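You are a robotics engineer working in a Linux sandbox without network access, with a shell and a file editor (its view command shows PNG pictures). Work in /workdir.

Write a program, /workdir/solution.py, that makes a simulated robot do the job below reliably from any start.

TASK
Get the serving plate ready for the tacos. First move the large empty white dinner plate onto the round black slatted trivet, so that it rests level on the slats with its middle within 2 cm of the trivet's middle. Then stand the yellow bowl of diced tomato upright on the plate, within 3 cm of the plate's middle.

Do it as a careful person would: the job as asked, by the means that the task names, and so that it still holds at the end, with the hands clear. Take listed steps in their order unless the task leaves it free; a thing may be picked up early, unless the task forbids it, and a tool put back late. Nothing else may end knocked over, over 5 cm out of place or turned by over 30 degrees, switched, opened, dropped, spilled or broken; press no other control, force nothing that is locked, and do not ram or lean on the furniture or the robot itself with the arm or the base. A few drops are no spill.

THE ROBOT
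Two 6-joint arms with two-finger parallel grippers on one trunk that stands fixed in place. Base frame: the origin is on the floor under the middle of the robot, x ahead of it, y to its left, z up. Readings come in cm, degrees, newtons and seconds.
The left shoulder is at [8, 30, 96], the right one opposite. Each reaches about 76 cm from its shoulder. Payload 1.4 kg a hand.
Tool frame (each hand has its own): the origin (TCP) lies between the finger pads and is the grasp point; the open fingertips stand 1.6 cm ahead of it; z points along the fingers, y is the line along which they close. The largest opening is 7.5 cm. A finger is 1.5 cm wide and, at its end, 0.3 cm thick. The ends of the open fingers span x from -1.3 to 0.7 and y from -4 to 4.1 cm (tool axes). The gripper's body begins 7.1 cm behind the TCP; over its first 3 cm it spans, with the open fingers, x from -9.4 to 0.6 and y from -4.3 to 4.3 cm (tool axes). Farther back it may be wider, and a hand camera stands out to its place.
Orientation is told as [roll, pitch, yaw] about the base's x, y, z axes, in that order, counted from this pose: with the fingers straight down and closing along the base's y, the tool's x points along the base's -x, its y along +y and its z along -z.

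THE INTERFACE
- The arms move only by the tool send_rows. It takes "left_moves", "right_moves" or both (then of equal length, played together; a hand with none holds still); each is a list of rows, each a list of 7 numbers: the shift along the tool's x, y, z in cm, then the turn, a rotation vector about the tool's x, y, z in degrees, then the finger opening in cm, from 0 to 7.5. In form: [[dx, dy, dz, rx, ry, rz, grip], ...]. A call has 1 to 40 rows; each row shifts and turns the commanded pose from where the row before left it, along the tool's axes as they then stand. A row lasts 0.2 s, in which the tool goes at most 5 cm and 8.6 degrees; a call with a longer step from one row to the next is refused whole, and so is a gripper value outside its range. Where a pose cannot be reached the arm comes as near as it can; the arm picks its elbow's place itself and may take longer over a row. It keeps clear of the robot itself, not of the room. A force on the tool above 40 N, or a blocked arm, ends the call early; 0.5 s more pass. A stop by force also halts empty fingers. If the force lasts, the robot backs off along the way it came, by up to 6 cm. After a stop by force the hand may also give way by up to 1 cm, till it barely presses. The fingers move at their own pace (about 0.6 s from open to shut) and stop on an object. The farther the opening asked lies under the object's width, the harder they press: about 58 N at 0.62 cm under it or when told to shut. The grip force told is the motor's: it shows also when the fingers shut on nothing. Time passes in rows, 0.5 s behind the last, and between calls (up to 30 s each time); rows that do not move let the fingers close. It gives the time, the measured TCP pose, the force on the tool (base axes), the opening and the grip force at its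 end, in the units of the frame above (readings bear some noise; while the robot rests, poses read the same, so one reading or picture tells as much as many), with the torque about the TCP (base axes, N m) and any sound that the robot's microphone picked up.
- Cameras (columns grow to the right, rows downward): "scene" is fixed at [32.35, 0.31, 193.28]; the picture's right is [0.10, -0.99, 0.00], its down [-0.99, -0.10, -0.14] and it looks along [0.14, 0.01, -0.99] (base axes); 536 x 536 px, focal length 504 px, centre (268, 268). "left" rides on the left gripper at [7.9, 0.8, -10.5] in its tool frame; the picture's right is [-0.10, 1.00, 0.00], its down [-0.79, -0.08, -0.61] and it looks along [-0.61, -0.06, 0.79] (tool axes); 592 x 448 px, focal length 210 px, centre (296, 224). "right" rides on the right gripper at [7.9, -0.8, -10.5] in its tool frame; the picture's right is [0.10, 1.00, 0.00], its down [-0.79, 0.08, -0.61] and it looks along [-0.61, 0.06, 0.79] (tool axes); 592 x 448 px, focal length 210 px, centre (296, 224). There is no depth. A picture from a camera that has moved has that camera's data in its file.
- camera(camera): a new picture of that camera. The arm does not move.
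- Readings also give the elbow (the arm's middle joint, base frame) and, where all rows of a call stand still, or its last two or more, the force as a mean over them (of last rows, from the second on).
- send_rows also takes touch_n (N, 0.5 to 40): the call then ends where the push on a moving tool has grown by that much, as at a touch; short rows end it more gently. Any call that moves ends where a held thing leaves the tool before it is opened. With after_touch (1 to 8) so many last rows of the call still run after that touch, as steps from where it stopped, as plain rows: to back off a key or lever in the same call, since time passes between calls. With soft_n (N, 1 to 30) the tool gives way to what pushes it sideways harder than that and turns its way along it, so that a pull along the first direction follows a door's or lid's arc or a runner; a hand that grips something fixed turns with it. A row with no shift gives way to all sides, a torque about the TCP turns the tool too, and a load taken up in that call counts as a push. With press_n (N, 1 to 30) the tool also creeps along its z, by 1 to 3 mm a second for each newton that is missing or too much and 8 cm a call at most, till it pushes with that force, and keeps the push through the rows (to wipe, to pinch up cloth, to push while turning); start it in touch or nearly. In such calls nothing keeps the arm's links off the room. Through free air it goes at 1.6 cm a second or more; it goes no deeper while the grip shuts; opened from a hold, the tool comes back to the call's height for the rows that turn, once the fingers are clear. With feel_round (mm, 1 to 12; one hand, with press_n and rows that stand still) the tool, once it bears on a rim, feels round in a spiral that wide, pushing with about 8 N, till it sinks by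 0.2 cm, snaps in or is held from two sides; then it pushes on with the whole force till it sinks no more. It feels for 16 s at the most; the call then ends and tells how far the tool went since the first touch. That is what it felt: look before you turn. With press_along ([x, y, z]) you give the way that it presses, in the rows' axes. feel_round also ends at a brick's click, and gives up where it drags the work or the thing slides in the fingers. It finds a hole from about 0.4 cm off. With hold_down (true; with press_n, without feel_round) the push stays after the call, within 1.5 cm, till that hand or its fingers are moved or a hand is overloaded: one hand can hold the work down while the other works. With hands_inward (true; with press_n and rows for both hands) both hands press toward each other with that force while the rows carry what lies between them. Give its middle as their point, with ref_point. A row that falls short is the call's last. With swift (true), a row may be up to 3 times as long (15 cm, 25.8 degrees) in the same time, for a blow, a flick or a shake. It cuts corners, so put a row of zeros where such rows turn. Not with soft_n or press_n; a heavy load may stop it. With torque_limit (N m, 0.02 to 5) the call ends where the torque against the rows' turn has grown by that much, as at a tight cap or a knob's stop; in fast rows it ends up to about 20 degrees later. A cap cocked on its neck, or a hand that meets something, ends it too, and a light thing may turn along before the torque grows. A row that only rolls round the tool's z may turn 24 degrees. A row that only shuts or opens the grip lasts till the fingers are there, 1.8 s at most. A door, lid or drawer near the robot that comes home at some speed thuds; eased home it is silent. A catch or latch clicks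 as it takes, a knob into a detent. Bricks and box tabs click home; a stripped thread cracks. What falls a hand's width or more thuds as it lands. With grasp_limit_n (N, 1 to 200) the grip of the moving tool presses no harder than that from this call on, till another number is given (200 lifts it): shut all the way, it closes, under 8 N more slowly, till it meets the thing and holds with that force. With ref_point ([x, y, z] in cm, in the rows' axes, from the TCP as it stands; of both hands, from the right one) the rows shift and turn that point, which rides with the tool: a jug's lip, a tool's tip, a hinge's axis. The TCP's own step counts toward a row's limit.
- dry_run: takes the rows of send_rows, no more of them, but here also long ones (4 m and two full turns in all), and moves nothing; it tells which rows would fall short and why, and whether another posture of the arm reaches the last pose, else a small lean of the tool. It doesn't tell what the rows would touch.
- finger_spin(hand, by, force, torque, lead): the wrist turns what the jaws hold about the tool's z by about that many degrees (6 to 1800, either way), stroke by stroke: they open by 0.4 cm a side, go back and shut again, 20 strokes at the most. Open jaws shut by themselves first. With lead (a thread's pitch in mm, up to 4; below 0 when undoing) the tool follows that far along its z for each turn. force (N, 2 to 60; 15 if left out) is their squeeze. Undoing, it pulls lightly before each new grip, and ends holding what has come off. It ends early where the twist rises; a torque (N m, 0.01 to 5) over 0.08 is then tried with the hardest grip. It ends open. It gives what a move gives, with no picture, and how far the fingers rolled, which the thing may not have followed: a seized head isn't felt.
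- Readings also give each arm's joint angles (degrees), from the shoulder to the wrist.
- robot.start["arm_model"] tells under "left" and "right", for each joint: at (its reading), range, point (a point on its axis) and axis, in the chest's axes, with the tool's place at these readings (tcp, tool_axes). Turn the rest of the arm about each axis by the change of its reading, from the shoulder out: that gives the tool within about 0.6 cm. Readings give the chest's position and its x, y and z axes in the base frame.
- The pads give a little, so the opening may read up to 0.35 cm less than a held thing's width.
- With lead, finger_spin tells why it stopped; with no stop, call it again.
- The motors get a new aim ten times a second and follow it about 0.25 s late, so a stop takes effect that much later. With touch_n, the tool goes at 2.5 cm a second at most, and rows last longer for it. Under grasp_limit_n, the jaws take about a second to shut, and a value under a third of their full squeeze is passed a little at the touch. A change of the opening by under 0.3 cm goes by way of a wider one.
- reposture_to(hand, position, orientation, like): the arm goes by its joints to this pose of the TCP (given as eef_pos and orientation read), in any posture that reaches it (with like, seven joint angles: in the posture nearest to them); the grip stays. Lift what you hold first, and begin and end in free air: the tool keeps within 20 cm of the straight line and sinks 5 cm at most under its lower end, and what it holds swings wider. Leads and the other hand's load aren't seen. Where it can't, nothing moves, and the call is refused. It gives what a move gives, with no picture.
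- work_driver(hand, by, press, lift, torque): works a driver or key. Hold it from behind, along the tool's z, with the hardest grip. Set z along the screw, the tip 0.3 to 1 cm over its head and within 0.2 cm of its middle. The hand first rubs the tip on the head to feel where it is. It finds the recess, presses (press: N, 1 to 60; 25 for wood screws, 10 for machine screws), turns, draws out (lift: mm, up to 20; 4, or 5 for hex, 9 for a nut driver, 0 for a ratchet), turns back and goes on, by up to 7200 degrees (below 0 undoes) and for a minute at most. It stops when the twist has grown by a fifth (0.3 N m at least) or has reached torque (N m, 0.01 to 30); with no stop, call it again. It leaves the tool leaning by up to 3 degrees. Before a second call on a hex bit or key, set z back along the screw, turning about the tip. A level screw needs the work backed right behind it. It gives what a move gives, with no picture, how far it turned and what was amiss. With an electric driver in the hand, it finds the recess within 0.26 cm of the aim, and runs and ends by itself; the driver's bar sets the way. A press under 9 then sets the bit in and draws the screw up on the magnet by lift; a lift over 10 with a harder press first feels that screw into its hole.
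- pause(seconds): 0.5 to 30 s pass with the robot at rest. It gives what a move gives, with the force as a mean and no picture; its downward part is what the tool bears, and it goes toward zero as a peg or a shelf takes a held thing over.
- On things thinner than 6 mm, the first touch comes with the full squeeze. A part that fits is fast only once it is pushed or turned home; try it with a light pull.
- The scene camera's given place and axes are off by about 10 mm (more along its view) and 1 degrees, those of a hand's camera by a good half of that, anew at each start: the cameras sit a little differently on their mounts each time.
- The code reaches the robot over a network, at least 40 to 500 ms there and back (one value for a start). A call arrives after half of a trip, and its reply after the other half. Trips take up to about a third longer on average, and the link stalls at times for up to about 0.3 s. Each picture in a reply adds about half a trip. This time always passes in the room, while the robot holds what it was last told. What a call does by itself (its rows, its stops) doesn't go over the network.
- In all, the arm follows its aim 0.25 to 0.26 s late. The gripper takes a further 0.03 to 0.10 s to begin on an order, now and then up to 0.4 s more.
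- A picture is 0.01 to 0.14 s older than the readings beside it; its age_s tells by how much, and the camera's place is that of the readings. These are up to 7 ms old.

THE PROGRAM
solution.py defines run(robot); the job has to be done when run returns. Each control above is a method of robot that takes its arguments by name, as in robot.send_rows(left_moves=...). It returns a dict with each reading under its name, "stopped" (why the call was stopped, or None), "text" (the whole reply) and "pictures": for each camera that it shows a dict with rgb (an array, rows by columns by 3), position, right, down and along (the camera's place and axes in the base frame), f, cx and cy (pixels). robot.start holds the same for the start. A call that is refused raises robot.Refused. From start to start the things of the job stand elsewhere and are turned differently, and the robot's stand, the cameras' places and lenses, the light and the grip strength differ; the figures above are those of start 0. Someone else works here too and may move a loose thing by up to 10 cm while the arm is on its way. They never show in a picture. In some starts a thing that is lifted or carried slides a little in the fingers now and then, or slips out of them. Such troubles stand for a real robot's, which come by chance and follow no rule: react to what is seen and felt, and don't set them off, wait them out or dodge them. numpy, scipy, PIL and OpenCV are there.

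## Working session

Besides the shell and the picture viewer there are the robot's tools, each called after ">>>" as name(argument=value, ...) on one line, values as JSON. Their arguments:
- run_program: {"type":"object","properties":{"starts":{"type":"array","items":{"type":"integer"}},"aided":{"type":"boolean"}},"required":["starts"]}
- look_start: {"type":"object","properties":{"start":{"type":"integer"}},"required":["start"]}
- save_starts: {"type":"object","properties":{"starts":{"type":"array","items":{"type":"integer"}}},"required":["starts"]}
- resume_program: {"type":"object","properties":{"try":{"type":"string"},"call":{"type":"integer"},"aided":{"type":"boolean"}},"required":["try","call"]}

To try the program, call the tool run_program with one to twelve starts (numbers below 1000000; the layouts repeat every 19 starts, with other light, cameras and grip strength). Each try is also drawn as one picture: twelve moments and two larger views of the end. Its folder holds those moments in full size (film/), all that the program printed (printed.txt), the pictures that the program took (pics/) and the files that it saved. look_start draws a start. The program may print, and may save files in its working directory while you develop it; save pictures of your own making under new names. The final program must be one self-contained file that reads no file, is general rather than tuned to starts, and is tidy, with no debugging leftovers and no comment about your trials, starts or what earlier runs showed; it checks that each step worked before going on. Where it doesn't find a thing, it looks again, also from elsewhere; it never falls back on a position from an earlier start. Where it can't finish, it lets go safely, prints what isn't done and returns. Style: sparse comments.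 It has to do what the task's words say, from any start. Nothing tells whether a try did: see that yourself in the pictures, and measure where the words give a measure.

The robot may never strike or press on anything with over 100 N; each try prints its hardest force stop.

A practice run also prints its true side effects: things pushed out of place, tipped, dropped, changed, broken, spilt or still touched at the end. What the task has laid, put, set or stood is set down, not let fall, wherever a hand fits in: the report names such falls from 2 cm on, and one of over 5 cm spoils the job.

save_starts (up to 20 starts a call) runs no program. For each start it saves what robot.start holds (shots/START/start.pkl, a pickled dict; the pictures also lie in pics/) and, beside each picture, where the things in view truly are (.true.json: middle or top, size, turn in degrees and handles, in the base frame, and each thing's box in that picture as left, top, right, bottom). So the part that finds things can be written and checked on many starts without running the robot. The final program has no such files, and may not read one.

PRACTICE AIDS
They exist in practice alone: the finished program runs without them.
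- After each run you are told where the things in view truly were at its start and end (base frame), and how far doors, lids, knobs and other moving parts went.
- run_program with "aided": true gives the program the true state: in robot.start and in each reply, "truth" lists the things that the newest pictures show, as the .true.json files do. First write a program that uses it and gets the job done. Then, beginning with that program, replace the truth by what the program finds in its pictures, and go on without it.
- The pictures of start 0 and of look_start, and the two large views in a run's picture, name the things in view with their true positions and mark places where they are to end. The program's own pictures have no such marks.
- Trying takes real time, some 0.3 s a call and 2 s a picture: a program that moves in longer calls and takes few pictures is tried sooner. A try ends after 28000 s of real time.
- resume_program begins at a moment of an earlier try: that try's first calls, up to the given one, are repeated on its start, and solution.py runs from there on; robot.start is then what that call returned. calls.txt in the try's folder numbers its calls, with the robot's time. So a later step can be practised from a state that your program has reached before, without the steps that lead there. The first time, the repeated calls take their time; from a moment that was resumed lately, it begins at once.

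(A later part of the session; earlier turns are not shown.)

```bash
cd /workdir; ls; wc -l src/*.py; cat build.sh; cat src/1head.py src/2chain.py src/3vis.py
```

```text
a.png
arm.py
b.png
build.sh
c.png
chain.py
dbg.py
dev.py
ed.py
hand.py
lg.sh
mont.py
old
pics
runs
shots
solution.py
src
start0
u1.py
u2.py
u3.py
u4.py
u5.py
vis.py
   54 src/1head.py
  106 src/2chain.py
  190 src/3vis.py
  157 src/4hand.py
  130 src/5grasp.py
  322 src/6job.py
   28 src/dbg.py
  987 total
#!/bin/bash
cd /workdir
if [ "$1" = final ]; then cat src/[1-9]*.py | grep -v '#dbg' > solution.py; else cat src/[1-9]*.py src/dbg.py $1 > solution.py; fi
python3 -c "import solution"
"""Puts the dinner plate on the trivet, then stands the bowl of tomato on the plate.

Lengths are in cm, angles in degrees and weights in N.
"""
from collections import namedtuple

import cv2
import numpy as np
from scipy import optimize
from scipy.spatial.transform import Rotation as Rot

COUNTER = 90.0
UP = np.array([0.0, 0.0, 1.0])


class Setback(Exception):
    """A step did not go as planned."""


# ---------------------------------------------------------------- the things

def whiteness(rgb):
    return rgb.min(-1) / 160


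def greyness(rgb):
    return (rgb[..., 0] + rgb[..., 2] - 2 * rgb[..., 1]) / (rgb.sum(-1) + 30)


def warmth(rgb):
    return np.tanh((rgb[..., 0] - rgb[..., 2]) / 70)


def redness(rgb):
    return (rgb[..., 0] - 2 * rgb[..., 1:].max(-1)) / (rgb[..., 0] + 20)


# The feature falls by about contrast across the outline; wall is the side's lean at the rim and its radius of curvature.
Thing = namedtuple("Thing", "name radius height feature contrast wall")
PLATE = Thing("plate", 13.4, 2.4, whiteness, 0.4, (0, 0))
TRIVET = Thing("trivet", 7.55, 1.5, greyness, 0.05, (0, 0))
BOWL = Thing("bowl", 5.72, 5.05, warmth, 0.4, (5, 9))
PLATE_FLOOR = 0.65

Rim = namedtuple("Rim", "centre normal share", defaults=(UP, 0.0))


# ---------------------------------------------------------------- geometry

FINGERS_DOWN = np.diag([-1.0, 1.0, -1.0])
FINGERS_AHEAD = np.array([[0.0, 0.0, 1.0], [0.0, 1.0, 0.0], [-1.0, 0.0, 0.0]])
STIFFNESS = np.array([80, 80, 80, 10, 10, 10])


def euler(order, angles):
    return Rot.from_euler(order, angles, degrees=True).as_matrix()


def turn(vector):
    return Rot.from_rotvec(vector, degrees=True).as_matrix()


def turn_of(matrix):
    return Rot.from_matrix(matrix).as_rotvec(degrees=True)


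def align(a, b):
    """The smallest turn that takes direction a to direction b."""
    return Rot.from_quat([*np.cross(a, b), 1 + a @ b]).as_matrix()


def heading(azimuth):
    return np.array([np.cos(np.radians(azimuth)), np.sin(np.radians(azimuth)), 0.0])


def azimuth_of(vector):
    return float(np.degrees(np.arctan2(vector[1], vector[0])))


def above(place, height):
    return np.array([place[0], place[1], COUNTER + height])


def apart(a, b):
    return float(np.hypot(a[0] - b[0], a[1] - b[1]))


def off_path(place, begin, end):
    way = (end - begin)[:2]
    share = np.clip((place - begin)[:2] @ way / (way @ way + 1e-9), 0, 1)
    return apart(place, begin[:2] + share * way)


def short_of(goal, start, distance):
    return goal + distance * heading(azimuth_of(start - goal))


def tilt_of(normal):
    return float(np.degrees(np.arccos(min(normal[2], 1.0))))


def pinch_axes(azimuth, pitch, side):
    """Fingers along the azimuth, pitched down, closing in the upright plane; camera left if side is 1."""
    return euler("ZYX", [azimuth, pitch, 90 * side]) @ FINGERS_AHEAD


class Chain:
    """Closed-form model of one arm. Angles: base, shoulder, elbow, wrist pitch, swing, roll."""

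    def __init__(self, model, chest):
        point = np.array(model["point"]) + chest
        tcp, axes = np.array(model["tcp"]) + chest, turn(turn_of(np.array(model["tool_axes"]).T))
        hub = point[6] + axes[:, 2] * ((point[5] - point[6]) @ axes[:, 2])
        self.base = np.array([*point[0][:2], point[1][2]])
        self.offset = np.linalg.norm(point[1] - self.base)
        self.hub = axes.T @ (hub - tcp)
        self.links = np.linalg.norm(np.diff([point[1], point[3], point[4], hub], axis=0), axis=1)
        self.range = np.array(model["range"])[[0, 1, 3, 4, 5, 6]]
        self.range[0] = -120, 120
        self.range[4] -= 90
        self.range[1:4] += (self.angles(tcp, axes)[1:4] - np.array(model["at"])[[1, 3, 4]])[:, None]

    def angles(self, tcp, axes):
        hub = tcp + axes @ self.hub - self.base
        yaw = azimuth_of(hub)
        local = euler("Z", -yaw) @ axes @ FINGERS_AHEAD.T
        pitch, swing = np.arctan2(-local[2, 0], local[0, 0]), np.arcsin(np.clip(local[1, 0], -1, 1))
        roll = np.arctan2(-local[1, 2], local[1, 1])
        upper, fore, last = self.links
        out = np.hypot(*hub[:2]) - self.offset - last * np.cos(pitch)
        down = -hub[2] - last * np.sin(pitch)
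        bend = np.arccos(np.clip((out ** 2 + down ** 2 - upper ** 2 - fore ** 2) / (2 * upper * fore), -1, 1))
        lean = np.arctan2(down, out) - np.arctan2(fore * np.sin(bend), upper + fore * np.cos(bend))
        return np.array([yaw, *np.degrees([lean, bend, pitch - lean - bend, swing, roll])])

    def joints(self, angles):
        """Shoulder, elbow, wrist and hub."""
        slopes = np.radians(np.cumsum(angles[1:4]))
        out = self.offset + np.r_[0, np.cumsum(self.links * np.cos(slopes))]
        down = np.r_[0, np.cumsum(self.links * np.sin(slopes))]
        return self.base + np.outer(out, heading(angles[0])) - np.outer(down, UP)

    def pose(self, angles):
        axes = euler("Z", angles[0]) @ euler("YZX", [sum(angles[1:4]), *angles[4:]]) @ FINGERS_AHEAD
        return self.joints(angles)[3] - axes @ self.hub, axes

    def margin(self, angles):
        """Degrees left to the nearest joint limit; a stretched elbow counts as one."""
        return min(np.min(angles - self.range[:, 0]), np.min(self.range[:, 1] - angles), (angles[2] - 14) / 2)

    def sag(self, angles, weight, centre):
        """How far each joint gives under a weight (N) whose centre is told in tool axes."""
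        def height(a):
            tcp, axes = self.pose(a)
            return (tcp + axes @ centre)[2] / 100

        lever = np.degrees([height(angles - d) - height(angles + d) for d in np.eye(6) / 2])
        return np.degrees(weight * lever / STIFFNESS)


# ---------------------------------------------------------------- rims in pictures

def project(pic, points):
    axes = np.array([pic["right"], pic["down"], pic["along"]])
    local = (np.asarray(points) - pic["position"]) @ axes.T
    depth = np.maximum(local[..., 2:], 0.05)
    return local[..., :2] / depth * pic["f"] + [pic["cx"], pic["cy"]]


def sample(image, uv):
    uv = np.asarray(uv, np.float32) - 0.5
    return cv2.remap(image, uv[..., 0], uv[..., 1], cv2.INTER_LINEAR, borderMode=cv2.BORDER_REPLICATE)


def spokes_of(normal):
    return np.array([heading(a) for a in range(0, 360, 4)]) @ align(UP, normal).T


def hide(pic, *bodies):
    """The picture with its border and these convex bodies marked as hidden."""
    mask = np.ones(pic["rgb"].shape[:2], np.uint8)
    mask[1:-1, 1:-1] = 0
    for body in bodies:
        corners = np.clip(project(pic, body), -3000, 3000).astype(np.int32)
        cv2.fillConvexPoly(mask, cv2.convexHull(corners), 1)
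    return {**pic, "hidden": cv2.dilate(mask, np.ones((9, 9), np.uint8)) | pic.get("hidden", 0)}


def body_of(thing, rim):
    ring = thing.radius * spokes_of(rim.normal)
    return rim.centre + np.vstack([ring, 0.6 * ring - thing.height * rim.normal])


def silhouette(thing, rim, eye):
    """The points that make the thing's outline: its rim, and its curved wall where that shows."""
    spokes = spokes_of(rim.normal)
    points = rim.centre + thing.radius * spokes
    lean, curve = np.radians(thing.wall[0]), thing.wall[1]
    sight = np.arctan2(np.sum((eye - points) * spokes, 1), (eye - points) @ rim.normal)
    sight = np.clip(sight, lean, 1)[:, None]
    return points + curve * ((np.cos(sight) - np.cos(lean)) * spokes - (np.sin(sight) - np.sin(lean)) * rim.normal)


def fit_rim(pic, thing, guess, doubt, pivot=None):
    """Fit the thing's rim, a circle of known radius, to the edges in a picture.

    doubt: how far the guess may be off sideways, in height, and in tilt about the pivot.
    The result's share tells how much of the circle was seen on an edge.
    """
    image = thing.feature(np.asarray(pic["rgb"], np.float32))
    free = 1 - pic["hidden"].astype(np.float32)
    pivot = guess.centre if pivot is None else pivot
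    scale = np.array(doubt)[[0, 0, 1, 2, 2]]
    ring = silhouette(thing, guess, pic["position"]) - pivot

    def tilts(trials):
        return turn(trials[:, [3, 4, 4]] * [scale[3], scale[4], 0])

    def outline(trials):
        points = ring @ tilts(trials).transpose(0, 2, 1) + pivot + (trials[:, :3] * scale[:3])[:, None]
        uv = project(pic, points)
        outward = (np.roll(uv, -1, 1) - np.roll(uv, 1, 1))[..., ::-1] * [1, -1]
        outward *= np.sign(np.sum(outward * (uv - np.roll(uv, len(ring) // 2, 1)), -1, keepdims=True))
        outward /= np.linalg.norm(outward, axis=-1, keepdims=True) + 1e-9
        return uv, outward, sample(free, uv) > 0.99

    rng = np.random.default_rng(0)
    pixels = pic["f"] / np.linalg.norm(guess.centre - pic["position"])
    trials, jitter = rng.normal(size=(3000, 5)), np.eye(5)
    for reach in np.geomspace(np.clip(0.5 * doubt[0] * pixels, 4, 0.3 * thing.radius * pixels), 2, 7):
        smooth = cv2.GaussianBlur(image, (0, 0), reach / 2)
        uv, outward, shown = outline(trials)
        fall = (sample(smooth, uv - reach * outward) - sample(smooth, uv + reach * outward)) / thing.contrast
        score = np.mean(shown * fall / (1 + np.abs(fall)), 1) - 0.003 * np.sum(trials ** 2, 1)
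        elite = trials[np.argsort(-score)[:25]]
        jitter = 0.4 * np.cov(elite.T) + 0.1 * jitter
        trials = np.vstack([elite, np.repeat(elite, 40, 0) + rng.multivariate_normal(np.zeros(5), jitter, 1000)])

    best, smooth = elite[0], cv2.GaussianBlur(image, (0, 0), 0.7)
    for reach in (6, 4, 3):
        uv, outward, shown = (part[0] for part in outline(best[None]))
        steps = np.arange(-reach, reach + 0.01, 0.25)
        line = uv[:, None] + steps[:, None] * outward[:, None]
        fall = sample(smooth, line - outward[:, None]) - sample(smooth, line + outward[:, None])
        edge = line[np.arange(len(uv)), fall.argmax(1)]
        found = shown & (fall.max(1) > 0.25 * thing.contrast)

        def misses(trial):
            return np.sum((outline(trial[None])[0][0] - edge) * outward, 1)[found]

        best = optimize.least_squares(lambda t: np.r_[np.tanh(misses(t) / 1.5), t], best, diff_step=1e-4).x
    tilt = tilts(best[None])[0]
    share = np.sum(np.abs(misses(best)) < 0.9 + 0.06 * pixels) / len(ring)
    return Rim(pivot + tilt @ (guess.centre - pivot) + best[:3] * scale[:3], tilt @ guess.normal, share)


# ---------------------------------------------------------------- the scene camera

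CELL = 0.2
GRID = np.dstack(np.mgrid[20:95:CELL, -70:70:CELL])


def top_view(pic, image, height):
    """An image of this camera as it would look from straight above, on a plane over the counter."""
    plane = np.dstack([GRID, np.full(GRID.shape[:2], COUNTER + height)])
    return sample(np.asarray(image, np.float32), project(pic, plane))


def kernel_grid(radius):
    n = int(radius / CELL) + 5
    x, y = np.mgrid[-n:n + 1, -n:n + 1] * CELL
    return x, y, np.hypot(x, y) + 1e-6


def band_mean(values, inner, outer):
    r = kernel_grid(outer)[2]
    band = ((r >= inner) & (r <= outer)).astype(np.float32)
    return cv2.filter2D(values.astype(np.float32), -1, band / band.sum())


def ring_score(rgb, thing, shown):
    """Per cell, the share of a rim around it across which the thing's feature falls outward."""
    gx, gy = np.gradient(cv2.GaussianBlur(thing.feature(rgb), (0, 0), 1.2))
    weight = shown / (np.hypot(gx, gy) + thing.contrast / 10)
    scores = []
    for radius in thing.radius * np.array([0.975, 1, 1.025, 1.05]):
        x, y, r = kernel_grid(radius)
        ring = np.exp(-8 * (r - radius) ** 2)
        ring /= -ring.sum() * r
        scores.append(cv2.filter2D(gx * weight, -1, ring * x) + cv2.filter2D(gy * weight, -1, ring * y))
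    return np.max(scores, axis=0)


def looks_like(rgb, thing, shown):
    """Per cell, whether the colours around it are those of the thing."""
    def mean(values, inner, outer):
        return band_mean(values * shown, inner, outer) / (band_mean(shown, inner, outer) + 1e-3)

    if thing is BOWL:
        return mean(redness(rgb) > 0.1, 0, 4) > 0.2
    grey, white = mean(greyness(rgb), 0, thing.radius - 0.5), mean(whiteness(rgb), 0, thing.radius - 0.5)
    if thing is PLATE:
        return white > 0.75
    return (np.abs(grey + 0.02) < 0.06) & (white > 0.2) & (white < 1)


def at_height(pic, point, height):
    """The point on the same line of sight that lies this far over the counter."""
    ray = point - pic["position"]
    return point + ray * (COUNTER + height - point[2]) / ray[2]


def search(pic, thing, near=None):
    """The middle of the thing's rim as if it stood on the counter, or None."""
    rgb = top_view(pic, pic["rgb"], thing.height)
    shown = 1 - top_view(pic, pic["hidden"], thing.height)
    visible = band_mean(shown, thing.radius - 0.3, thing.radius + 0.3)
    score = ring_score(rgb, thing, shown) * looks_like(rgb, thing, shown) / (0.7 * visible + 0.3)
    score *= visible > 0.6 if near is None else (visible > 0.22) & (np.linalg.norm(GRID - near[:2], axis=-1) < 13)
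    cell = np.unravel_index(np.argmax(score), score.shape)
    note('search',thing.name,GRID[cell],'score %.2f vis %.2f'%(score[cell],visible[cell]))  #dbg
    if score[cell] < 0.3:
        return None
    rim = fit_rim(pic, thing, Rim(above(GRID[cell], thing.height)), (0.7, 1.5, 1))
    note('   share %.2f'%rim.share)  #dbg
    if rim.share < 0.07 + 0.48 * visible[cell]:
        return None
    return at_height(pic, rim.centre, thing.height)


def bare_counter(pic):
    grey = cv2.GaussianBlur(greyness(top_view(pic, pic["rgb"], 0)), (0, 0), 3)
    shown = top_view(pic, pic["hidden"], 0) < 0.5
    return shown & (grey < np.percentile(grey[shown], 25) + 0.033)


def at_counter_edge(pic, trivet):
    before = np.all(np.abs(GRID - trivet[:2] + [TRIVET.radius + 1.4, 0]) < [0.5, 4], axis=-1)
    note('edge %.2f'%np.mean(bare_counter(pic)[before]))  #dbg
    return np.sum(bare_counter(pic)[before]) < 0.3 * np.sum(before)


def bare_spots(pic, thing, place):
    """Places where the counter has room for the thing, the nearest first."""
    itself = hide(pic, body_of(thing, Rim(place)))["hidden"] - pic["hidden"]
    bare = bare_counter(pic) | (top_view(pic, itself, 0) > 0.5)
    spots = GRID[::12, ::12][band_mean(bare, 0, thing.radius + 1)[::12, ::12] > 0.985]
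    return sorted(spots, key=lambda spot: apart(spot, place))
```

```bash
cd /workdir; cat src/4hand.py src/5grasp.py
```

```text
# ---------------------------------------------------------------- the arms

# One finger's outline as the hand camera sees it (tool axes; y counts outward from the pad).
FINGER = np.array([[-3.82, 0.16, -2.2], [-0.62, 0.04, 1.5], [0.45, 0.05, 1.77], [0.43, 0.28, 1.77],
                   [0.48, 0.75, -0.95], [0.55, 2.12, -4.37]])


def in_tool(pic, tcp, axes, width):
    """A hand camera's picture with the camera's place and axes told in the tool frame."""
    local = {key: axes.T @ np.asarray(pic[key]) for key in ("right", "down", "along")}
    return {**pic, **local, "position": axes.T @ (np.asarray(pic["position"]) - tcp), "width": width}


def finger_outline(width, sign):
    return (FINGER + [0, width / 2, 0]) * [1, sign, 1]


def normals_of(uv, ahead):
    along = ahead - uv
    return along[:, ::-1] * [1, -1] / (np.linalg.norm(along, axis=1, keepdims=True) + 1e-9)


def outline_match(view, shifts):
    """How well the fingers' outline lies on edges, for each shift of the camera."""
    points, ahead = [], []
    for sign in (-1, 1):
        outline = finger_outline(view["width"], sign)
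        for a, b, count in zip(outline, outline[1:], (14, 2, 2, 7, 12)):
            parts = (np.arange(count)[:, None] + 0.5) / count
            points += list(a + parts * (b - a))
            ahead += list(a + (parts + 0.01) * (b - a))
    normals = normals_of(project(view, points), project(view, ahead))
    smooth = cv2.GaussianBlur(np.log(np.asarray(view["rgb"], np.float32) + 25), (0, 0), 1.1)
    smooth = 2 * smooth - smooth.mean(-1, keepdims=True)
    gv, gu = np.gradient(smooth, axis=(0, 1))
    uv = project(view, np.array(points) - shifts[:, None])
    gu, gv = sample(gu, uv), sample(gv, uv)
    across = np.linalg.norm(gu * normals[:, :1] + gv * normals[:, 1:], axis=-1)
    along = np.linalg.norm(gu * normals[:, 1:] - gv * normals[:, :1], axis=-1)
    return ((across - along) / (across + along + 0.1)).mean(1)


def mount_shift(views):
    """Where the hand camera really sits, from where the fingers show in its pictures."""
    axes = np.array([views[0][key] for key in ("right", "down", "along")])
    best = np.zeros(3)
    for step, count in ((0.14, 11), (0.04, 4)):
        grid = np.mgrid[-count:count + 1, -count:count + 1, -count:count + 1].reshape(3, -1).T
        shifts = best + grid * [step, step, 2 * step] @ axes
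        score = np.mean([outline_match(view, shifts) for view in views], axis=0)
        best = shifts[np.argmax(score)]
    return best, float(score.max())


def gripper_parts(width):
    def box(xs, ys, zs):
        return [[x, y, z] for x in xs for y in ys for z in zs]

    parts = [box((-9.4, 0.7), (-4.4, 4.4), (-6.6, -10)), box((-7.5, -1.2), (-3.1, 3.1), (-10, -13.5))]
    for sign in (-1, 1):
        root = box((-7.5, 0.6), (sign * width / 2, sign * (width / 2 + 2.2)), (-6.6,))
        parts.append([*finger_outline(width, sign), *root])
    return [np.array(part) for part in parts]


class Arm:
    """One arm. Its axes are the read ones times skew, the wrist's error as the hand camera shows it."""

    def __init__(self, robot, name):
        self.robot, self.name = robot, name
        self.side = 1 if name == "left" else -1
        self.chain = Chain(robot.start["arm_model"][name], np.array(robot.start["chest position"]))
        self.skew, self.mount = np.eye(3), np.zeros(3)
        self.most_skew, self.most_sag = 10, 6.3
        self.read(robot.start)
        self.command, self.grip = (self.tcp, self.read_axes), min(self.width, 7.5)
        self.views = [in_tool(robot.start["pictures"][name], self.tcp, self.read_axes, self.width)]

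    def read(self, reply):
        self.reply = reply  #dbg
        self.tcp = np.array(reply[self.name + "_eef_pos"])
        self.read_axes = euler("xyz", reply[self.name + "_orientation"]) @ FINGERS_DOWN
        self.width = reply[self.name + "_grip_width"]

    @property
    def axes(self):
        return self.read_axes @ self.skew

    def follow(self, path, step=3.0, swing=7.0, dwell=0):
        """Go through (tcp, axes[, grip]) poses on straight lines."""
        rows = []
        for tcp, axes, *grip in path:
            goal = tcp, axes @ self.skew.T
            shift, spin = tcp - self.command[0], turn_of(self.command[1].T @ goal[1])
            count = int(max(np.linalg.norm(shift) / step, np.linalg.norm(spin) / swing)) + 1
            grips = np.linspace(self.grip, grip[0] if grip else self.grip, count + 1)[1:]
            for i in range(count):
                local = (self.command[1] @ turn(spin * i / count)).T @ shift / count
                rows.append([float(v) for v in (*local, *spin / count, grips[i])])
            self.command, self.grip = goal, float(grips[-1])
        rows += [[0.0] * 6 + [self.grip]] * dwell
        for first in range(0, len(rows), 40):
            reply = self.robot.send_rows(**{self.name + "_moves": rows[first:first + 40]})
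            self.read(reply)
            if reply["stopped"] or "out of reach" in reply["text"]:
                st(self,'STOP',[l for l in reply['text'].split('\n') if not l.startswith(('left_','right_','chest'))])  #dbg
                self.command = self.tcp, self.read_axes
                if "blocked" in reply["text"]:
                    self.most_sag -= 0.6
                raise Setback(reply["stopped"] or "a pose was out of reach")

    def settle(self, tcp, tolerance):
        """Make up for what the soft joints fall short by."""
        for _ in range(2):
            miss = tcp - self.tcp
            if np.linalg.norm(miss) > tolerance:
                note('  settle',miss)  #dbg
                self.follow([(self.command[0] + np.clip(0.8 * miss, -1, 1), self.command[1] @ self.skew)], step=0.6)

    def sweep(self, tcp, axes, grip):
        """Go to a pose by the joints, which keeps large turns within their ranges."""
        begin, end = self.chain.angles(self.tcp, self.axes), self.chain.angles(tcp, axes)
        count = int(np.abs(end - begin).max() / 5) + 1
        floor = min(self.tcp[2], tcp[2])
        path = [self.chain.pose(angles) for angles in np.linspace(begin, end, count + 1)[1:]]
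        self.follow([(np.array([*p[:2], max(p[2], floor)]), a, grip) for p, a in path], step=4.5, swing=8.4)

    def bearing(self, tcp, axes, weight, centre):
        """The pose to ask for so that the hand sags to this one under a load."""
        angles = self.chain.angles(tcp, axes)
        return self.chain.pose(angles - self.chain.sag(angles, weight, centre))

    def parts(self):
        return [self.tcp + part @ self.axes.T for part in gripper_parts(self.width)]

    def look(self):
        """A hand camera picture, with the known errors taken out of its pose and the gripper hidden."""
        pic = self.robot.camera(camera=self.name)["pictures"][self.name]
        view = in_tool(pic, self.tcp, self.read_axes, self.width)
        if len(self.views) < 4 and self.width > 2:
            self.views.append(view)
            shift, score = mount_shift(self.views)
            self.mount = shift if score > 0.25 else self.mount
        pose = {key: self.axes @ view[key] for key in ("right", "down", "along")}
        pose["position"] = self.tcp + self.axes @ (view["position"] + self.mount)
        LOG[-1].update(pose=pose,tcp=self.tcp,axes=self.axes,width=self.width);savelog()  #dbg
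        return hide({**pic, **pose}, *self.parts())

    def level_by(self, rim):
        """Learn the wrist's error from a rim that should lie level; returns that rim set right."""
        if tilt_of(rim.normal) > self.most_skew:
            return rim
        righting = align(rim.normal, UP)
        self.skew, self.most_skew = self.read_axes.T @ righting @ self.axes, 5
        return Rim(self.tcp + righting @ (rim.centre - self.tcp), UP, rim.share)


# ---------------------------------------------------------------- taking things by the rim

# way: steps to the grasp, as (distance from the rim's middle, height over the rim, added pitch).
# landing: steps between borne and standing, as (added height, added pitch, share of the weight borne).
# held: the rim's middle ahead of and over the TCP when it hangs level, at the first of the pitches.
Pinch = namedtuple("Pinch", "weight opening swings pitches way landing held")
PINCH = {
    PLATE: Pinch(6.2, 3.5, (22, 27, 17, 32, 11), (8.5,),
                 [(17, 8.6, 23.5), (16, 5.1, 17.5), (15.7, 1.0, 15.5), (10.4, 0.5, 13.5), (10.6, 0.1, 10.5)],
                 [(0.75, 2.5, 0.8), (0.55, 9.5, 0)], (11.1, 0.45)),
    BOWL: Pinch(2.5, 3.2, (0, 15, -15, 30, -30, 50, -50), (71, 66, 60, 54, 46),
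                [(9, 10, 0), (7.3, 6, 0), (6.6, 3.2, 0), (5.25, -0.95, 0), (5.25, -0.95, 0)],
                [(0.1, 0, 0.9), (-0.4, 0, 0)], (5.25, 0.85)),
}
HAND_POINTS = np.array([[x, sign * y, z] for sign in (-1, 1) for xs, y, zs in (
    ((-9.4, -4.4, 0.7), 4.3, (-7, -11)), ((6, 10.5), 2.8, (-9, -13)), ((-4, 0), 3, (-2,)), ((0,), 2, (1.6,)))
    for x in xs for z in zs])
EMPTY = 0.08

Stance = namedtuple("Stance", "cost azimuth pitch")


def pose_at(arm, rim, stance, step):
    distance, height, pitch = step
    lie, ahead = align(UP, rim.normal), heading(stance.azimuth)
    roll = turn(turn_of(lie) @ ahead * ahead)
    return (rim.centre + lie @ (height * UP - distance * ahead),
            roll @ pinch_axes(stance.azimuth, stance.pitch + pitch, arm.side))


def best_stance(arm, thing, rim, others):
    """How to hold the thing at this place: within the joints' ranges, with little sag, clear of the others."""
    pinch, chain, best = PINCH[thing], arm.chain, Stance(np.inf, 0, 0)
    for pitch in pinch.pitches:
        for swing in pinch.swings:
            cost = 0.02 * abs(swing - pinch.swings[0]) + 0.06 * (pinch.pitches[0] - pitch)
            if cost >= best.cost:
                continue
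            stance = Stance(0, azimuth_of(rim.centre - chain.base) + arm.side * swing, pitch)
            steps = [*pinch.way[:-1], (pinch.held[0], 3, 0)]
            poses = [pose_at(arm, rim, stance, step) for step in steps]
            tcp, axes = poses[-1]
            asked = arm.bearing(tcp, axes, pinch.weight, axes.T @ (rim.centre + 3 * UP - tcp))
            margin = min(chain.margin(chain.angles(*pose)) for pose in [*poses, asked])
            sag = np.linalg.norm(asked[0] - tcp)
            cost += 0.5 * max(0, 8 - margin) + 0.1 * max(0, sag - 4) + 3 * max(0, sag - arm.most_sag)
            points = poses[-2][0] + HAND_POINTS @ poses[-2][1].T
            for other, top in others.items():
                gap = min(max(apart(point, top) - other.radius, point[2] - top[2]) for point in points)
                cost += 3 * max(0, 0.7 - gap)
            best = min(best, stance._replace(cost=cost))
    return best


def draw_out(arm, pinch):
    """Open the fingers gently and take them back along the way in."""
    tcp, axes = arm.command[0], arm.command[1] @ arm.skew
    azimuth = azimuth_of(axes[:, 2])
    way = [(tcp - distance * heading(azimuth) + height * UP, turn(pitch * heading(azimuth + 90)) @ axes)
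           for distance, height, pitch in np.subtract(pinch.way[-2:0:-1], pinch.way[-1])]
    easing = [(tcp, axes, grip) for grip in (0.5, 1.0, 1.6) if grip > arm.grip]
    arm.follow([*easing, (*way[0], pinch.opening)], swing=1.2, dwell=1)
    arm.follow(way[1:], step=1.2)


class Load:
    """A thing in the fingers. Its place is told by its foot, the middle of its underside.

    offset: what to add to a place in the scene camera's view to get it in the arm's.
    """

    def __init__(self, arm, thing, stance, offset):
        self.arm, self.thing, self.pinch = arm, thing, PINCH[thing]
        self.stance, self.offset = stance, offset
        level = pinch_axes(0, self.pinch.pitches[0], arm.side)
        self.centre, self.normal = level.T @ [self.pinch.held[0], 0, self.pinch.held[1]], level.T @ UP
        self.aim = self.foot

    @property
    def rim(self):
        return Rim(self.arm.tcp + self.arm.axes @ self.centre, self.arm.axes @ self.normal)

    @property
    def foot(self):
        return self.rim.centre - self.thing.height * self.rim.normal

    def pose(self, foot, stance, added_pitch=0.0, borne=1.0):
        axes = pinch_axes(stance.azimuth, self.pinch.pitches[0], self.arm.side)
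        across = heading(stance.azimuth + 90)
        axes = turn((stance.pitch - self.pinch.pitches[0]) * across) @ align(axes @ self.normal, UP) @ axes
        tcp = foot - axes @ (self.centre - self.thing.height * self.normal)
        return self.arm.bearing(tcp, turn(added_pitch * across) @ axes, borne * self.pinch.weight, self.centre)

    def inspect(self):
        """See how the thing sits in the fingers; returns the picture with the thing hidden."""
        arm, pic = self.arm, self.arm.look()
        rim = fit_rim(pic, self.thing, self.rim, (1.2, 0.4, 4), arm.tcp)
        st(arm,'inspect','share %.2f'%rim.share,'moved',rim.centre-self.rim.centre,'n',np.degrees(rim.normal[:2]),'miss',self.aim+self.thing.height*rim.normal-rim.centre,'err',err(self.thing,rim.centre),tr(self.thing))  #dbg
        if arm.width < EMPTY or rim.share < 0.2:
            raise Setback(f"the {self.thing.name} does not sit firmly in the fingers")
        self.centre, self.normal = arm.axes.T @ (rim.centre - arm.tcp), arm.axes.T @ rim.normal
        return hide(pic, body_of(self.thing, rim))

    def lift(self, level, height):
        rise, pitch, borne = self.pinch.landing[0]
        self.aim = above(self.aim, self.offset[2] + height)
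        first = self.pose(above(self.aim, self.offset[2] + level + rise), self.stance, pitch, borne)
        self.arm.follow([first, self.pose(self.aim, self.stance)], step=0.6, swing=2.5)

    def move(self, foot, stance=None):
        stance, distance = stance or self.stance, apart(foot, self.aim)
        count = int(distance / 6) + 2
        path = [self.pose(place, Stance(*between)) for place, between
                in zip(np.linspace(self.aim, foot, count), np.linspace(self.stance, stance, count))]
        self.aim, self.stance = foot, stance
        self.arm.follow(path, step=1.6 if distance > 4 else 0.6, swing=2.5)

    def set_down(self, level):
        """Lower it until the arm no longer sags under it."""
        foot = above(self.aim, self.offset[2] + level)
        path = [self.pose(foot + rise * UP, self.stance, pitch, borne) for rise, pitch, borne in self.pinch.landing]
        for _ in range(4):
            self.arm.follow(path, step=0.6, swing=2)
            st(self.arm,'landed')  #dbg
            tcp, axes = path[-1]
            if tcp[2] - self.arm.tcp[2] < 0.2 * self.pinch.weight:
                return
            path = [(tcp - UP, axes)]
```

```bash
cd /workdir; cat src/6job.py; cat src/dbg.py; cat lg.sh ed.py
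```

```text
# ---------------------------------------------------------------- the job

SIDE_BY_SIDE = PLATE.radius + BOWL.radius


class Job:
    """at: the middle of each thing's rim, as the scene camera places it."""

    def __init__(self, robot):
        self.robot = robot
        self.arms = [Arm(robot, "right"), Arm(robot, "left")]
        self.troubles = Setback, robot.Refused
        self.at, self.plate_home = {}, None
        self.plate_level, self.tippy = False, False
        self.reaching, self.load = None, None

    def level_under(self, thing, place):
        """How high over the counter the thing's foot rests at this place."""
        if thing is PLATE:
            return np.interp(apart(place, self.at[TRIVET]), (5, 14.5, 19), (TRIVET.height, 0.7, 0))
        floor = self.level_under(PLATE, self.at[PLATE]) + PLATE_FLOOR
        return np.interp(apart(place, self.at[PLATE]), (4, 12, 16), (floor, floor + 1.3, 0))

    def lies_flat(self, thing):
        distance = apart(self.at[thing], self.at[TRIVET if thing is PLATE else PLATE])
        return distance > 19 or distance < 4 and (thing is PLATE or self.lies_flat(PLATE))

    def others(self, thing):
        return {other: top for other, top in self.at.items() if other is not thing}

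    def overview(self):
        return hide(self.robot.camera(camera="scene")["pictures"]["scene"])

    def look_around(self, thing):
        """Search again with the arms moved, and through the hand cameras."""
        for arm, y in zip(self.arms[::-1] * 2, (38, -30, 20, -18)):
            arm.sweep(above((36, y), 26), pinch_axes(20 * arm.side, 60, arm.side), 7.5)
            sightings = [(pic, search(pic, thing)) for pic in (self.overview(), arm.look())]
            self.park(arm)
            for pic, point in sightings:
                if point is not None:
                    return pic, point
        raise Setback(f"the {thing.name} is nowhere to be seen")

    def survey(self):
        pic = self.overview()
        sightings = {}
        for thing in (PLATE, BOWL):
            point = search(pic, thing)
            sightings[thing] = self.look_around(thing) if point is None else (pic, point)
        plate, known = sightings[PLATE][1], self.at.get(TRIVET)
        trivet = search(hide(pic, body_of(PLATE, Rim(plate))), TRIVET, known)
        if trivet is None:
            covered = known is not None and apart(known, plate) < SIDE_BY_SIDE
            trivet = known if covered else self.look_around(TRIVET)[1]
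        self.at[TRIVET] = trivet
        for thing, (view, point) in sightings.items():
            self.at[thing] = at_height(view, point, self.level_under(thing, point) + thing.height)
        if self.plate_home is None or apart(plate, trivet) > 9:
            self.plate_home = plate
        if apart(plate, trivet) > SIDE_BY_SIDE:
            self.tippy |= at_counter_edge(pic, trivet)
        note('survey',*[(tr(t),err(t,c)) for t,c in self.at.items()])  #dbg

    def park(self, arm):
        rest = above((26, 35 * arm.side), 14)
        if arm.tcp[2] < rest[2] - 3:
            arm.follow([(above(arm.tcp, 12), arm.axes)])
        if np.linalg.norm(arm.tcp - rest) > 1.5:
            arm.sweep(rest, pinch_axes(10 * arm.side, 60, arm.side), 3.5)
            st(arm,'parked')  #dbg
            arm.command = arm.tcp, arm.read_axes

    def release(self):
        reaching, self.reaching, self.load = self.reaching, None, None
        if reaching:
            draw_out(*reaching)

    def clear(self):
        """Set down what is held where it is, and take the hands away."""
        for _ in range(4):
            try:
                load, self.load = self.load, None
                if load and load.arm.width > EMPTY:
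                    load.aim, load.stance = load.foot, load.stance._replace(azimuth=azimuth_of(load.arm.axes[:, 2]))
                    load.set_down(self.level_under(load.thing, load.aim - load.offset))
                self.release()
                for arm in self.arms:
                    self.park(arm)
                return
            except self.troubles as trouble:
                print("While clearing:", trouble)

    def stance(self, arm, thing, place):
        rim = Rim(above(place, self.level_under(thing, place) + thing.height))
        return best_stance(arm, thing, rim, self.others(thing))

    def effort(self, thing, *places):
        """The cost of holding the thing at all these places, and the arm that does it best."""
        costs = [sum(self.stance(arm, thing, place).cost for place in places) for arm in self.arms]
        return min(costs), self.arms[np.argmin(costs)]

    def free_spots(self, thing):
        pic = hide(self.overview(), *(body_of(other, Rim(top)) for other, top in self.others(thing).items()))
        place, trivet = self.at[thing], self.at[TRIVET]
        if thing is BOWL:
            return bare_spots(pic, thing, place)
        on_the_way = [short_of(trivet, place, distance) for distance in np.arange(23, apart(place, trivet), 2)]
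        return on_the_way + [spot for spot in bare_spots(pic, thing, place)
                             if off_path(self.at[BOWL], place, above(spot, 0)) > SIDE_BY_SIDE + 1]

    def route(self, thing, goal):
        """The arm to use, and a spot to hand the thing over at if one arm cannot go all the way."""
        start, relay = self.at[thing], None
        least, arm = self.effort(thing, start, goal)
        if least > 2.5:
            for spot in self.free_spots(thing)[:150]:
                first, first_arm = self.effort(thing, start, spot)
                cost = 1.5 + first + self.effort(thing, spot, goal)[0] + 0.01 * apart(start, spot)
                if cost < least:
                    least, arm, relay = cost, first_arm, spot
        note('route',thing.name,'%.2f'%least,arm.name,relay)  #dbg
        if least > 7.5:
            raise Setback(f"the {thing.name} cannot be taken to its place with either arm")
        return arm, relay

    def travel_height(self, thing, begin, end):
        """As low as clears what lies on the way."""
        tops = [top[2] - COUNTER for other, top in self.others(thing).items()
                if other is not BOWL and off_path(top, begin, end) < thing.radius + other.radius + 1]
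        return max([0, *tops]) + 2

    def pick(self, arm, thing):
        pinch, rim, flat = PINCH[thing], Rim(self.at[thing]), self.lies_flat(thing)
        stance = self.stance(arm, thing, rim.centre)
        arm.sweep(*pose_at(arm, rim, stance, pinch.way[0]), pinch.opening)
        doubts = [(4, 1, 4) if flat else (4, 2.5, 8), (2.5, 0.7, 2), (1.5, 0.5, 1), (1, 0.5, 1)]
        for i, doubt in enumerate(doubts):
            seen = fit_rim(arm.look(), thing, rim, doubt, arm.tcp)
            st(arm,'view%d'%i,'share %.2f'%seen.share,'d',seen.centre-rim.centre,'tilt %.1f'%tilt_of(seen.normal),'err',err(thing,seen.centre),tr(thing))  #dbg
            if seen.share < 0.35 or apart(seen.centre, rim.centre) > 1.7 * doubt[0]:
                raise Setback(f"the {thing.name} is not where it was")
            rim = arm.level_by(seen) if flat else seen
            if i == 0:
                offset = rim.centre - self.at[thing]
                stance = best_stance(arm, thing, rim, {key: top + offset for key, top in self.others(thing).items()})
                note(stance)  #dbg
            tcp, axes = pose_at(arm, rim, stance, pinch.way[i + 1])
            if i == 2:
                self.reaching = arm, pinch
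            if i < 3:
                arm.follow([(tcp, axes)], step=1 if self.reaching else 2)
                arm.settle(tcp, 0.6 if i else 1.5)
        arm.follow([(tcp, axes, 1), (tcp, axes, 0)], step=0.2, dwell=3)
        st(arm,'shut')  #dbg
        if not EMPTY < arm.width < 1.3:
            raise Setback(f"the fingers did not get the {thing.name}'s rim")
        self.load = Load(arm, thing, stance, rim.centre - self.at[thing])
        place = self.at[thing]
        self.load.lift(self.level_under(thing, place), self.travel_height(thing, place, place))
        self.load.inspect()

    def carry(self, place):
        load = self.load
        height = self.travel_height(load.thing, load.foot - load.offset, above(place, 0))
        foot = above(place, height) + load.offset
        for _ in range(2):
            if foot[2] > load.foot[2] + 0.7:
                load.move(np.array([*load.aim[:2], foot[2]]))
                load.inspect()
        stance = self.stance(load.arm, load.thing, place)
        note('carry',foot,stance)  #dbg
        if stance.cost > 6:
            raise Setback(f"this arm cannot take the {load.thing.name} any farther")
        load.move(foot, stance)
        return load.inspect()

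    def shift(self, arm, thing, spot):
        self.pick(arm, thing)
        self.carry(spot)
        self.load.set_down(0)
        self.release()

    def track_plate(self):
        """Find the held plate in the scene; returns the picture with the plate hidden."""
        load, pic = self.load, self.overview()
        guess = Rim(load.rim.centre - load.offset, load.rim.normal)
        seen = fit_rim(pic, PLATE, guess, (2.5, 1.5, 1))
        if seen.share < 0.45:
            raise Setback("the plate is not seen in the hand")
        self.at[PLATE] = at_height(pic, seen.centre, guess.centre[2] - COUNTER)
        load.offset = load.rim.centre - self.at[PLATE]
        note('track %.2f'%seen.share,'offset',load.offset,'togo',(self.at[TRIVET]-self.at[PLATE])[:2],err(PLATE,self.at[PLATE]),err(TRIVET,self.at[TRIVET]),tr(TRIVET))  #dbg
        return hide(pic, body_of(PLATE, seen))

    def bowl_in_way(self, place, gap):
        return off_path(above(place, 0), self.at[PLATE], self.at[TRIVET]) < SIDE_BY_SIDE + gap

    def move_bowl_aside(self):
        start = self.at[BOWL]
        spots = [spot for spot in self.free_spots(BOWL) if not self.bowl_in_way(spot, 3.5)]
        if not spots:
            raise Setback("there is no room to set the bowl aside")
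        spot = min(spots[:40], key=lambda spot: self.effort(BOWL, start, spot)[0] + 0.1 * apart(start, spot))
        note('aside',spot)  #dbg
        self.shift(self.effort(BOWL, start, spot)[1], BOWL, spot)

    def place_plate(self):
        self.plate_level = False
        arm, relay = self.route(PLATE, self.at[TRIVET])
        if relay is not None:
            return self.shift(arm, PLATE, relay)
        self.pick(arm, PLATE)
        load = self.load
        for distance in (21, 12):
            if distance < 20 or apart(self.at[PLATE], self.at[TRIVET]) > distance:
                self.carry(short_of(self.at[TRIVET], self.plate_home, distance))
                pic = self.track_plate()
                trivet, bowl = search(pic, TRIVET, self.at[TRIVET]), search(pic, BOWL, self.at[BOWL])
                if trivet is None:
                    raise Setback("the trivet is not where it was")
                if apart(trivet, self.at[TRIVET]) > 1.5:
                    self.tippy |= at_counter_edge(pic, trivet)
                self.at[TRIVET] = trivet
                if bowl is not None and self.bowl_in_way(bowl, 0.5):
                    raise Setback("the bowl is in the plate's way")
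        goal = self.at[TRIVET] + 0.6 * self.tippy * heading(0)
        self.carry(short_of(goal, self.plate_home, 0.3))
        self.track_plate()
        load.move(above(goal, TRIVET.height + 1.6) + load.offset)
        load.inspect()
        for left in (2, 1, 0):
            load.set_down(TRIVET.height)
            self.at[PLATE] = self.find_plate(self.overview(), goal)
            miss = (goal - self.at[PLATE]) * [1, 1, 0]
            note('landing miss',miss,tr(PLATE),tr(TRIVET))  #dbg
            if np.linalg.norm(miss) < 0.8 or not left:
                break
            load.lift(TRIVET.height, TRIVET.height + 1.8)
            load.inspect()
            load.move(load.aim + miss)
        self.release()
        self.check_level(arm, load.offset)

    def find_plate(self, pic, near):
        point = search(pic, PLATE, near)
        if point is None:
            raise Setback("the plate is not where it was")
        return at_height(pic, point, self.level_under(PLATE, point) + PLATE.height)

    def check_level(self, arm, offset, *bodies):
        seen = fit_rim(hide(arm.look(), *bodies), PLATE, Rim(self.at[PLATE] + offset), (1.5, 1, 4))
        st(arm,'after','share %.2f'%seen.share,seen.centre-self.at[PLATE]-offset,'tilt %.1f'%tilt_of(seen.normal),tr(PLATE),tr(TRIVET),tr(BOWL))  #dbg
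        if seen.share > 0.25:
            self.plate_level = tilt_of(seen.normal) < 4.5
            self.tippy |= not self.plate_level

    def place_bowl(self):
        plate = self.at[PLATE]
        arm, relay = self.route(BOWL, plate)
        if relay is not None:
            return self.shift(arm, BOWL, relay)
        self.pick(arm, BOWL)
        load = self.load
        if apart(self.at[BOWL], plate) > SIDE_BY_SIDE + 4:
            self.carry(short_of(plate, self.at[BOWL], SIDE_BY_SIDE + 2.5))
        if apart(self.find_plate(self.overview(), plate), plate) > 1.5:
            raise Setback("the plate is not where it was")
        goal = plate + 1.2 * self.tippy * heading(0)
        pic = self.carry(goal)
        for height in (1.8, 1.0):
            seen = fit_rim(pic, PLATE, Rim(plate + load.offset), (1.5, 0.7, 2), arm.tcp)
            note('plate share %.2f'%seen.share,seen.centre-plate-load.offset,np.degrees(seen.normal[:2]),err(PLATE,seen.centre),err(BOWL,load.rim.centre))  #dbg
            if seen.share > 0.25 and np.linalg.norm(seen.centre - plate - load.offset) < 3.5:
                load.offset = seen.centre - plate
            else:
                plate = goal = self.at[PLATE] = self.find_plate(self.overview(), None)
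                self.carry(goal)
            load.move(above(goal, self.level_under(BOWL, goal) + height) + load.offset)
            pic = load.inspect()
        load.set_down(self.level_under(BOWL, goal))
        stood = body_of(BOWL, load.rim)
        self.release()
        self.check_level(arm, load.offset, stood)

    def plate_done(self):
        tolerance = 1.75 if self.bowl_in_way(self.at[BOWL], 0) else 1.5
        return self.plate_level and apart(self.at[PLATE], self.at[TRIVET]) < tolerance

    def bowl_done(self):
        return self.plate_done() and apart(self.at[BOWL], self.at[PLATE]) < 2.4

    def advance(self):
        if self.plate_done():
            self.place_bowl()
        elif self.bowl_in_way(self.at[BOWL], 1.1):
            self.move_bowl_aside()
        else:
            self.place_plate()

    def work(self, rounds=12):
        for left in range(rounds, -1, -1):
            self.clear()
            try:
                self.survey()
                if self.bowl_done():
                    print("Done: the plate is on the trivet and the bowl stands on the plate.")
                    return
                if left:
                    self.advance()
            except self.troubles as trouble:
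                note('SETBACK',trouble)  #dbg
                print("Setback:", trouble)
        self.clear()
        if not self.plate_done():
            print("Not done: the plate does not rest level in the middle of the trivet.")
        print("Not done: the bowl does not stand in the middle of the plate.")


def run(robot):
    robot = Spy(robot)  #dbg
    Job(robot).work()
import pickle,traceback
np.set_printoptions(precision=2,suppress=True,linewidth=200)
LOG=[];TR={};_OUT=[];CLK=[0]
def note(*a):
    _OUT.append('%5.1f p%d '%(CLK[0],len(LOG))+' '.join(str(x) for x in a));open('dbg.txt','w').write('\n'.join(_OUT)+'\n')
def savelog(): pickle.dump(LOG,open('log.pkl','wb'))
class Spy:
    def __init__(s,r):
        s._r=r;s.start=r.start;s.Refused=r.Refused;s._note(r.start);s.last=r.start
    def _note(s,r):
        for x in r.get('truth',[]): TR[x['name']]=x
    def __getattr__(s,n):
        def f(**k):
            r=getattr(s._r,n)(**k);s._note(r)
            if 'clock' in r: s.last=r;CLK[0]=r['clock']
            for key in r:
                if 'sound' in key or 'heard' in key: note('SOUND',key,r[key])
            if n=='camera':
                LOG.append(dict(cam=k['camera'],truth=dict(TR),read={a:b for a,b in s.last.items() if a not in('pictures','truth')}));savelog()
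            return r
        return f
NAMES={'plate':'dinner plate','trivet':'trivet','bowl':'tomato bowl'}
def tr(t):
    x=TR.get(NAMES[t.name]);return (t.name[0].upper(),x['centre'],x['tilt']) if x else ''
def err(t,c):
    x=TR.get(NAMES[t.name]);return (c-np.array(x['centre'])-t.height/2*UP) if x and c is not None else ''
def st(a,tag='',*more):
    note(tag,a.tcp,'lag',a.command[0]-a.tcp,'p %.1f'%np.degrees(np.arcsin(-a.axes[2,2])),'F',a.reply[a.name+'_ft_force'],'w',a.width,*more)
#!/bin/bash
grep -v 'search\|   share\|parked\|Stance' runs/$1/dbg.txt | sed 's/ F \[[^]]*\]//; s/  */ /g; s/array//g' | cut -c1-240
def sub(f,a,b):
    f='/workdir/src/'+f+'.py';s=open(f).read();assert s.count(a)==1,(f,a,s.count(a));open(f,'w').write(s.replace(a,b))
```

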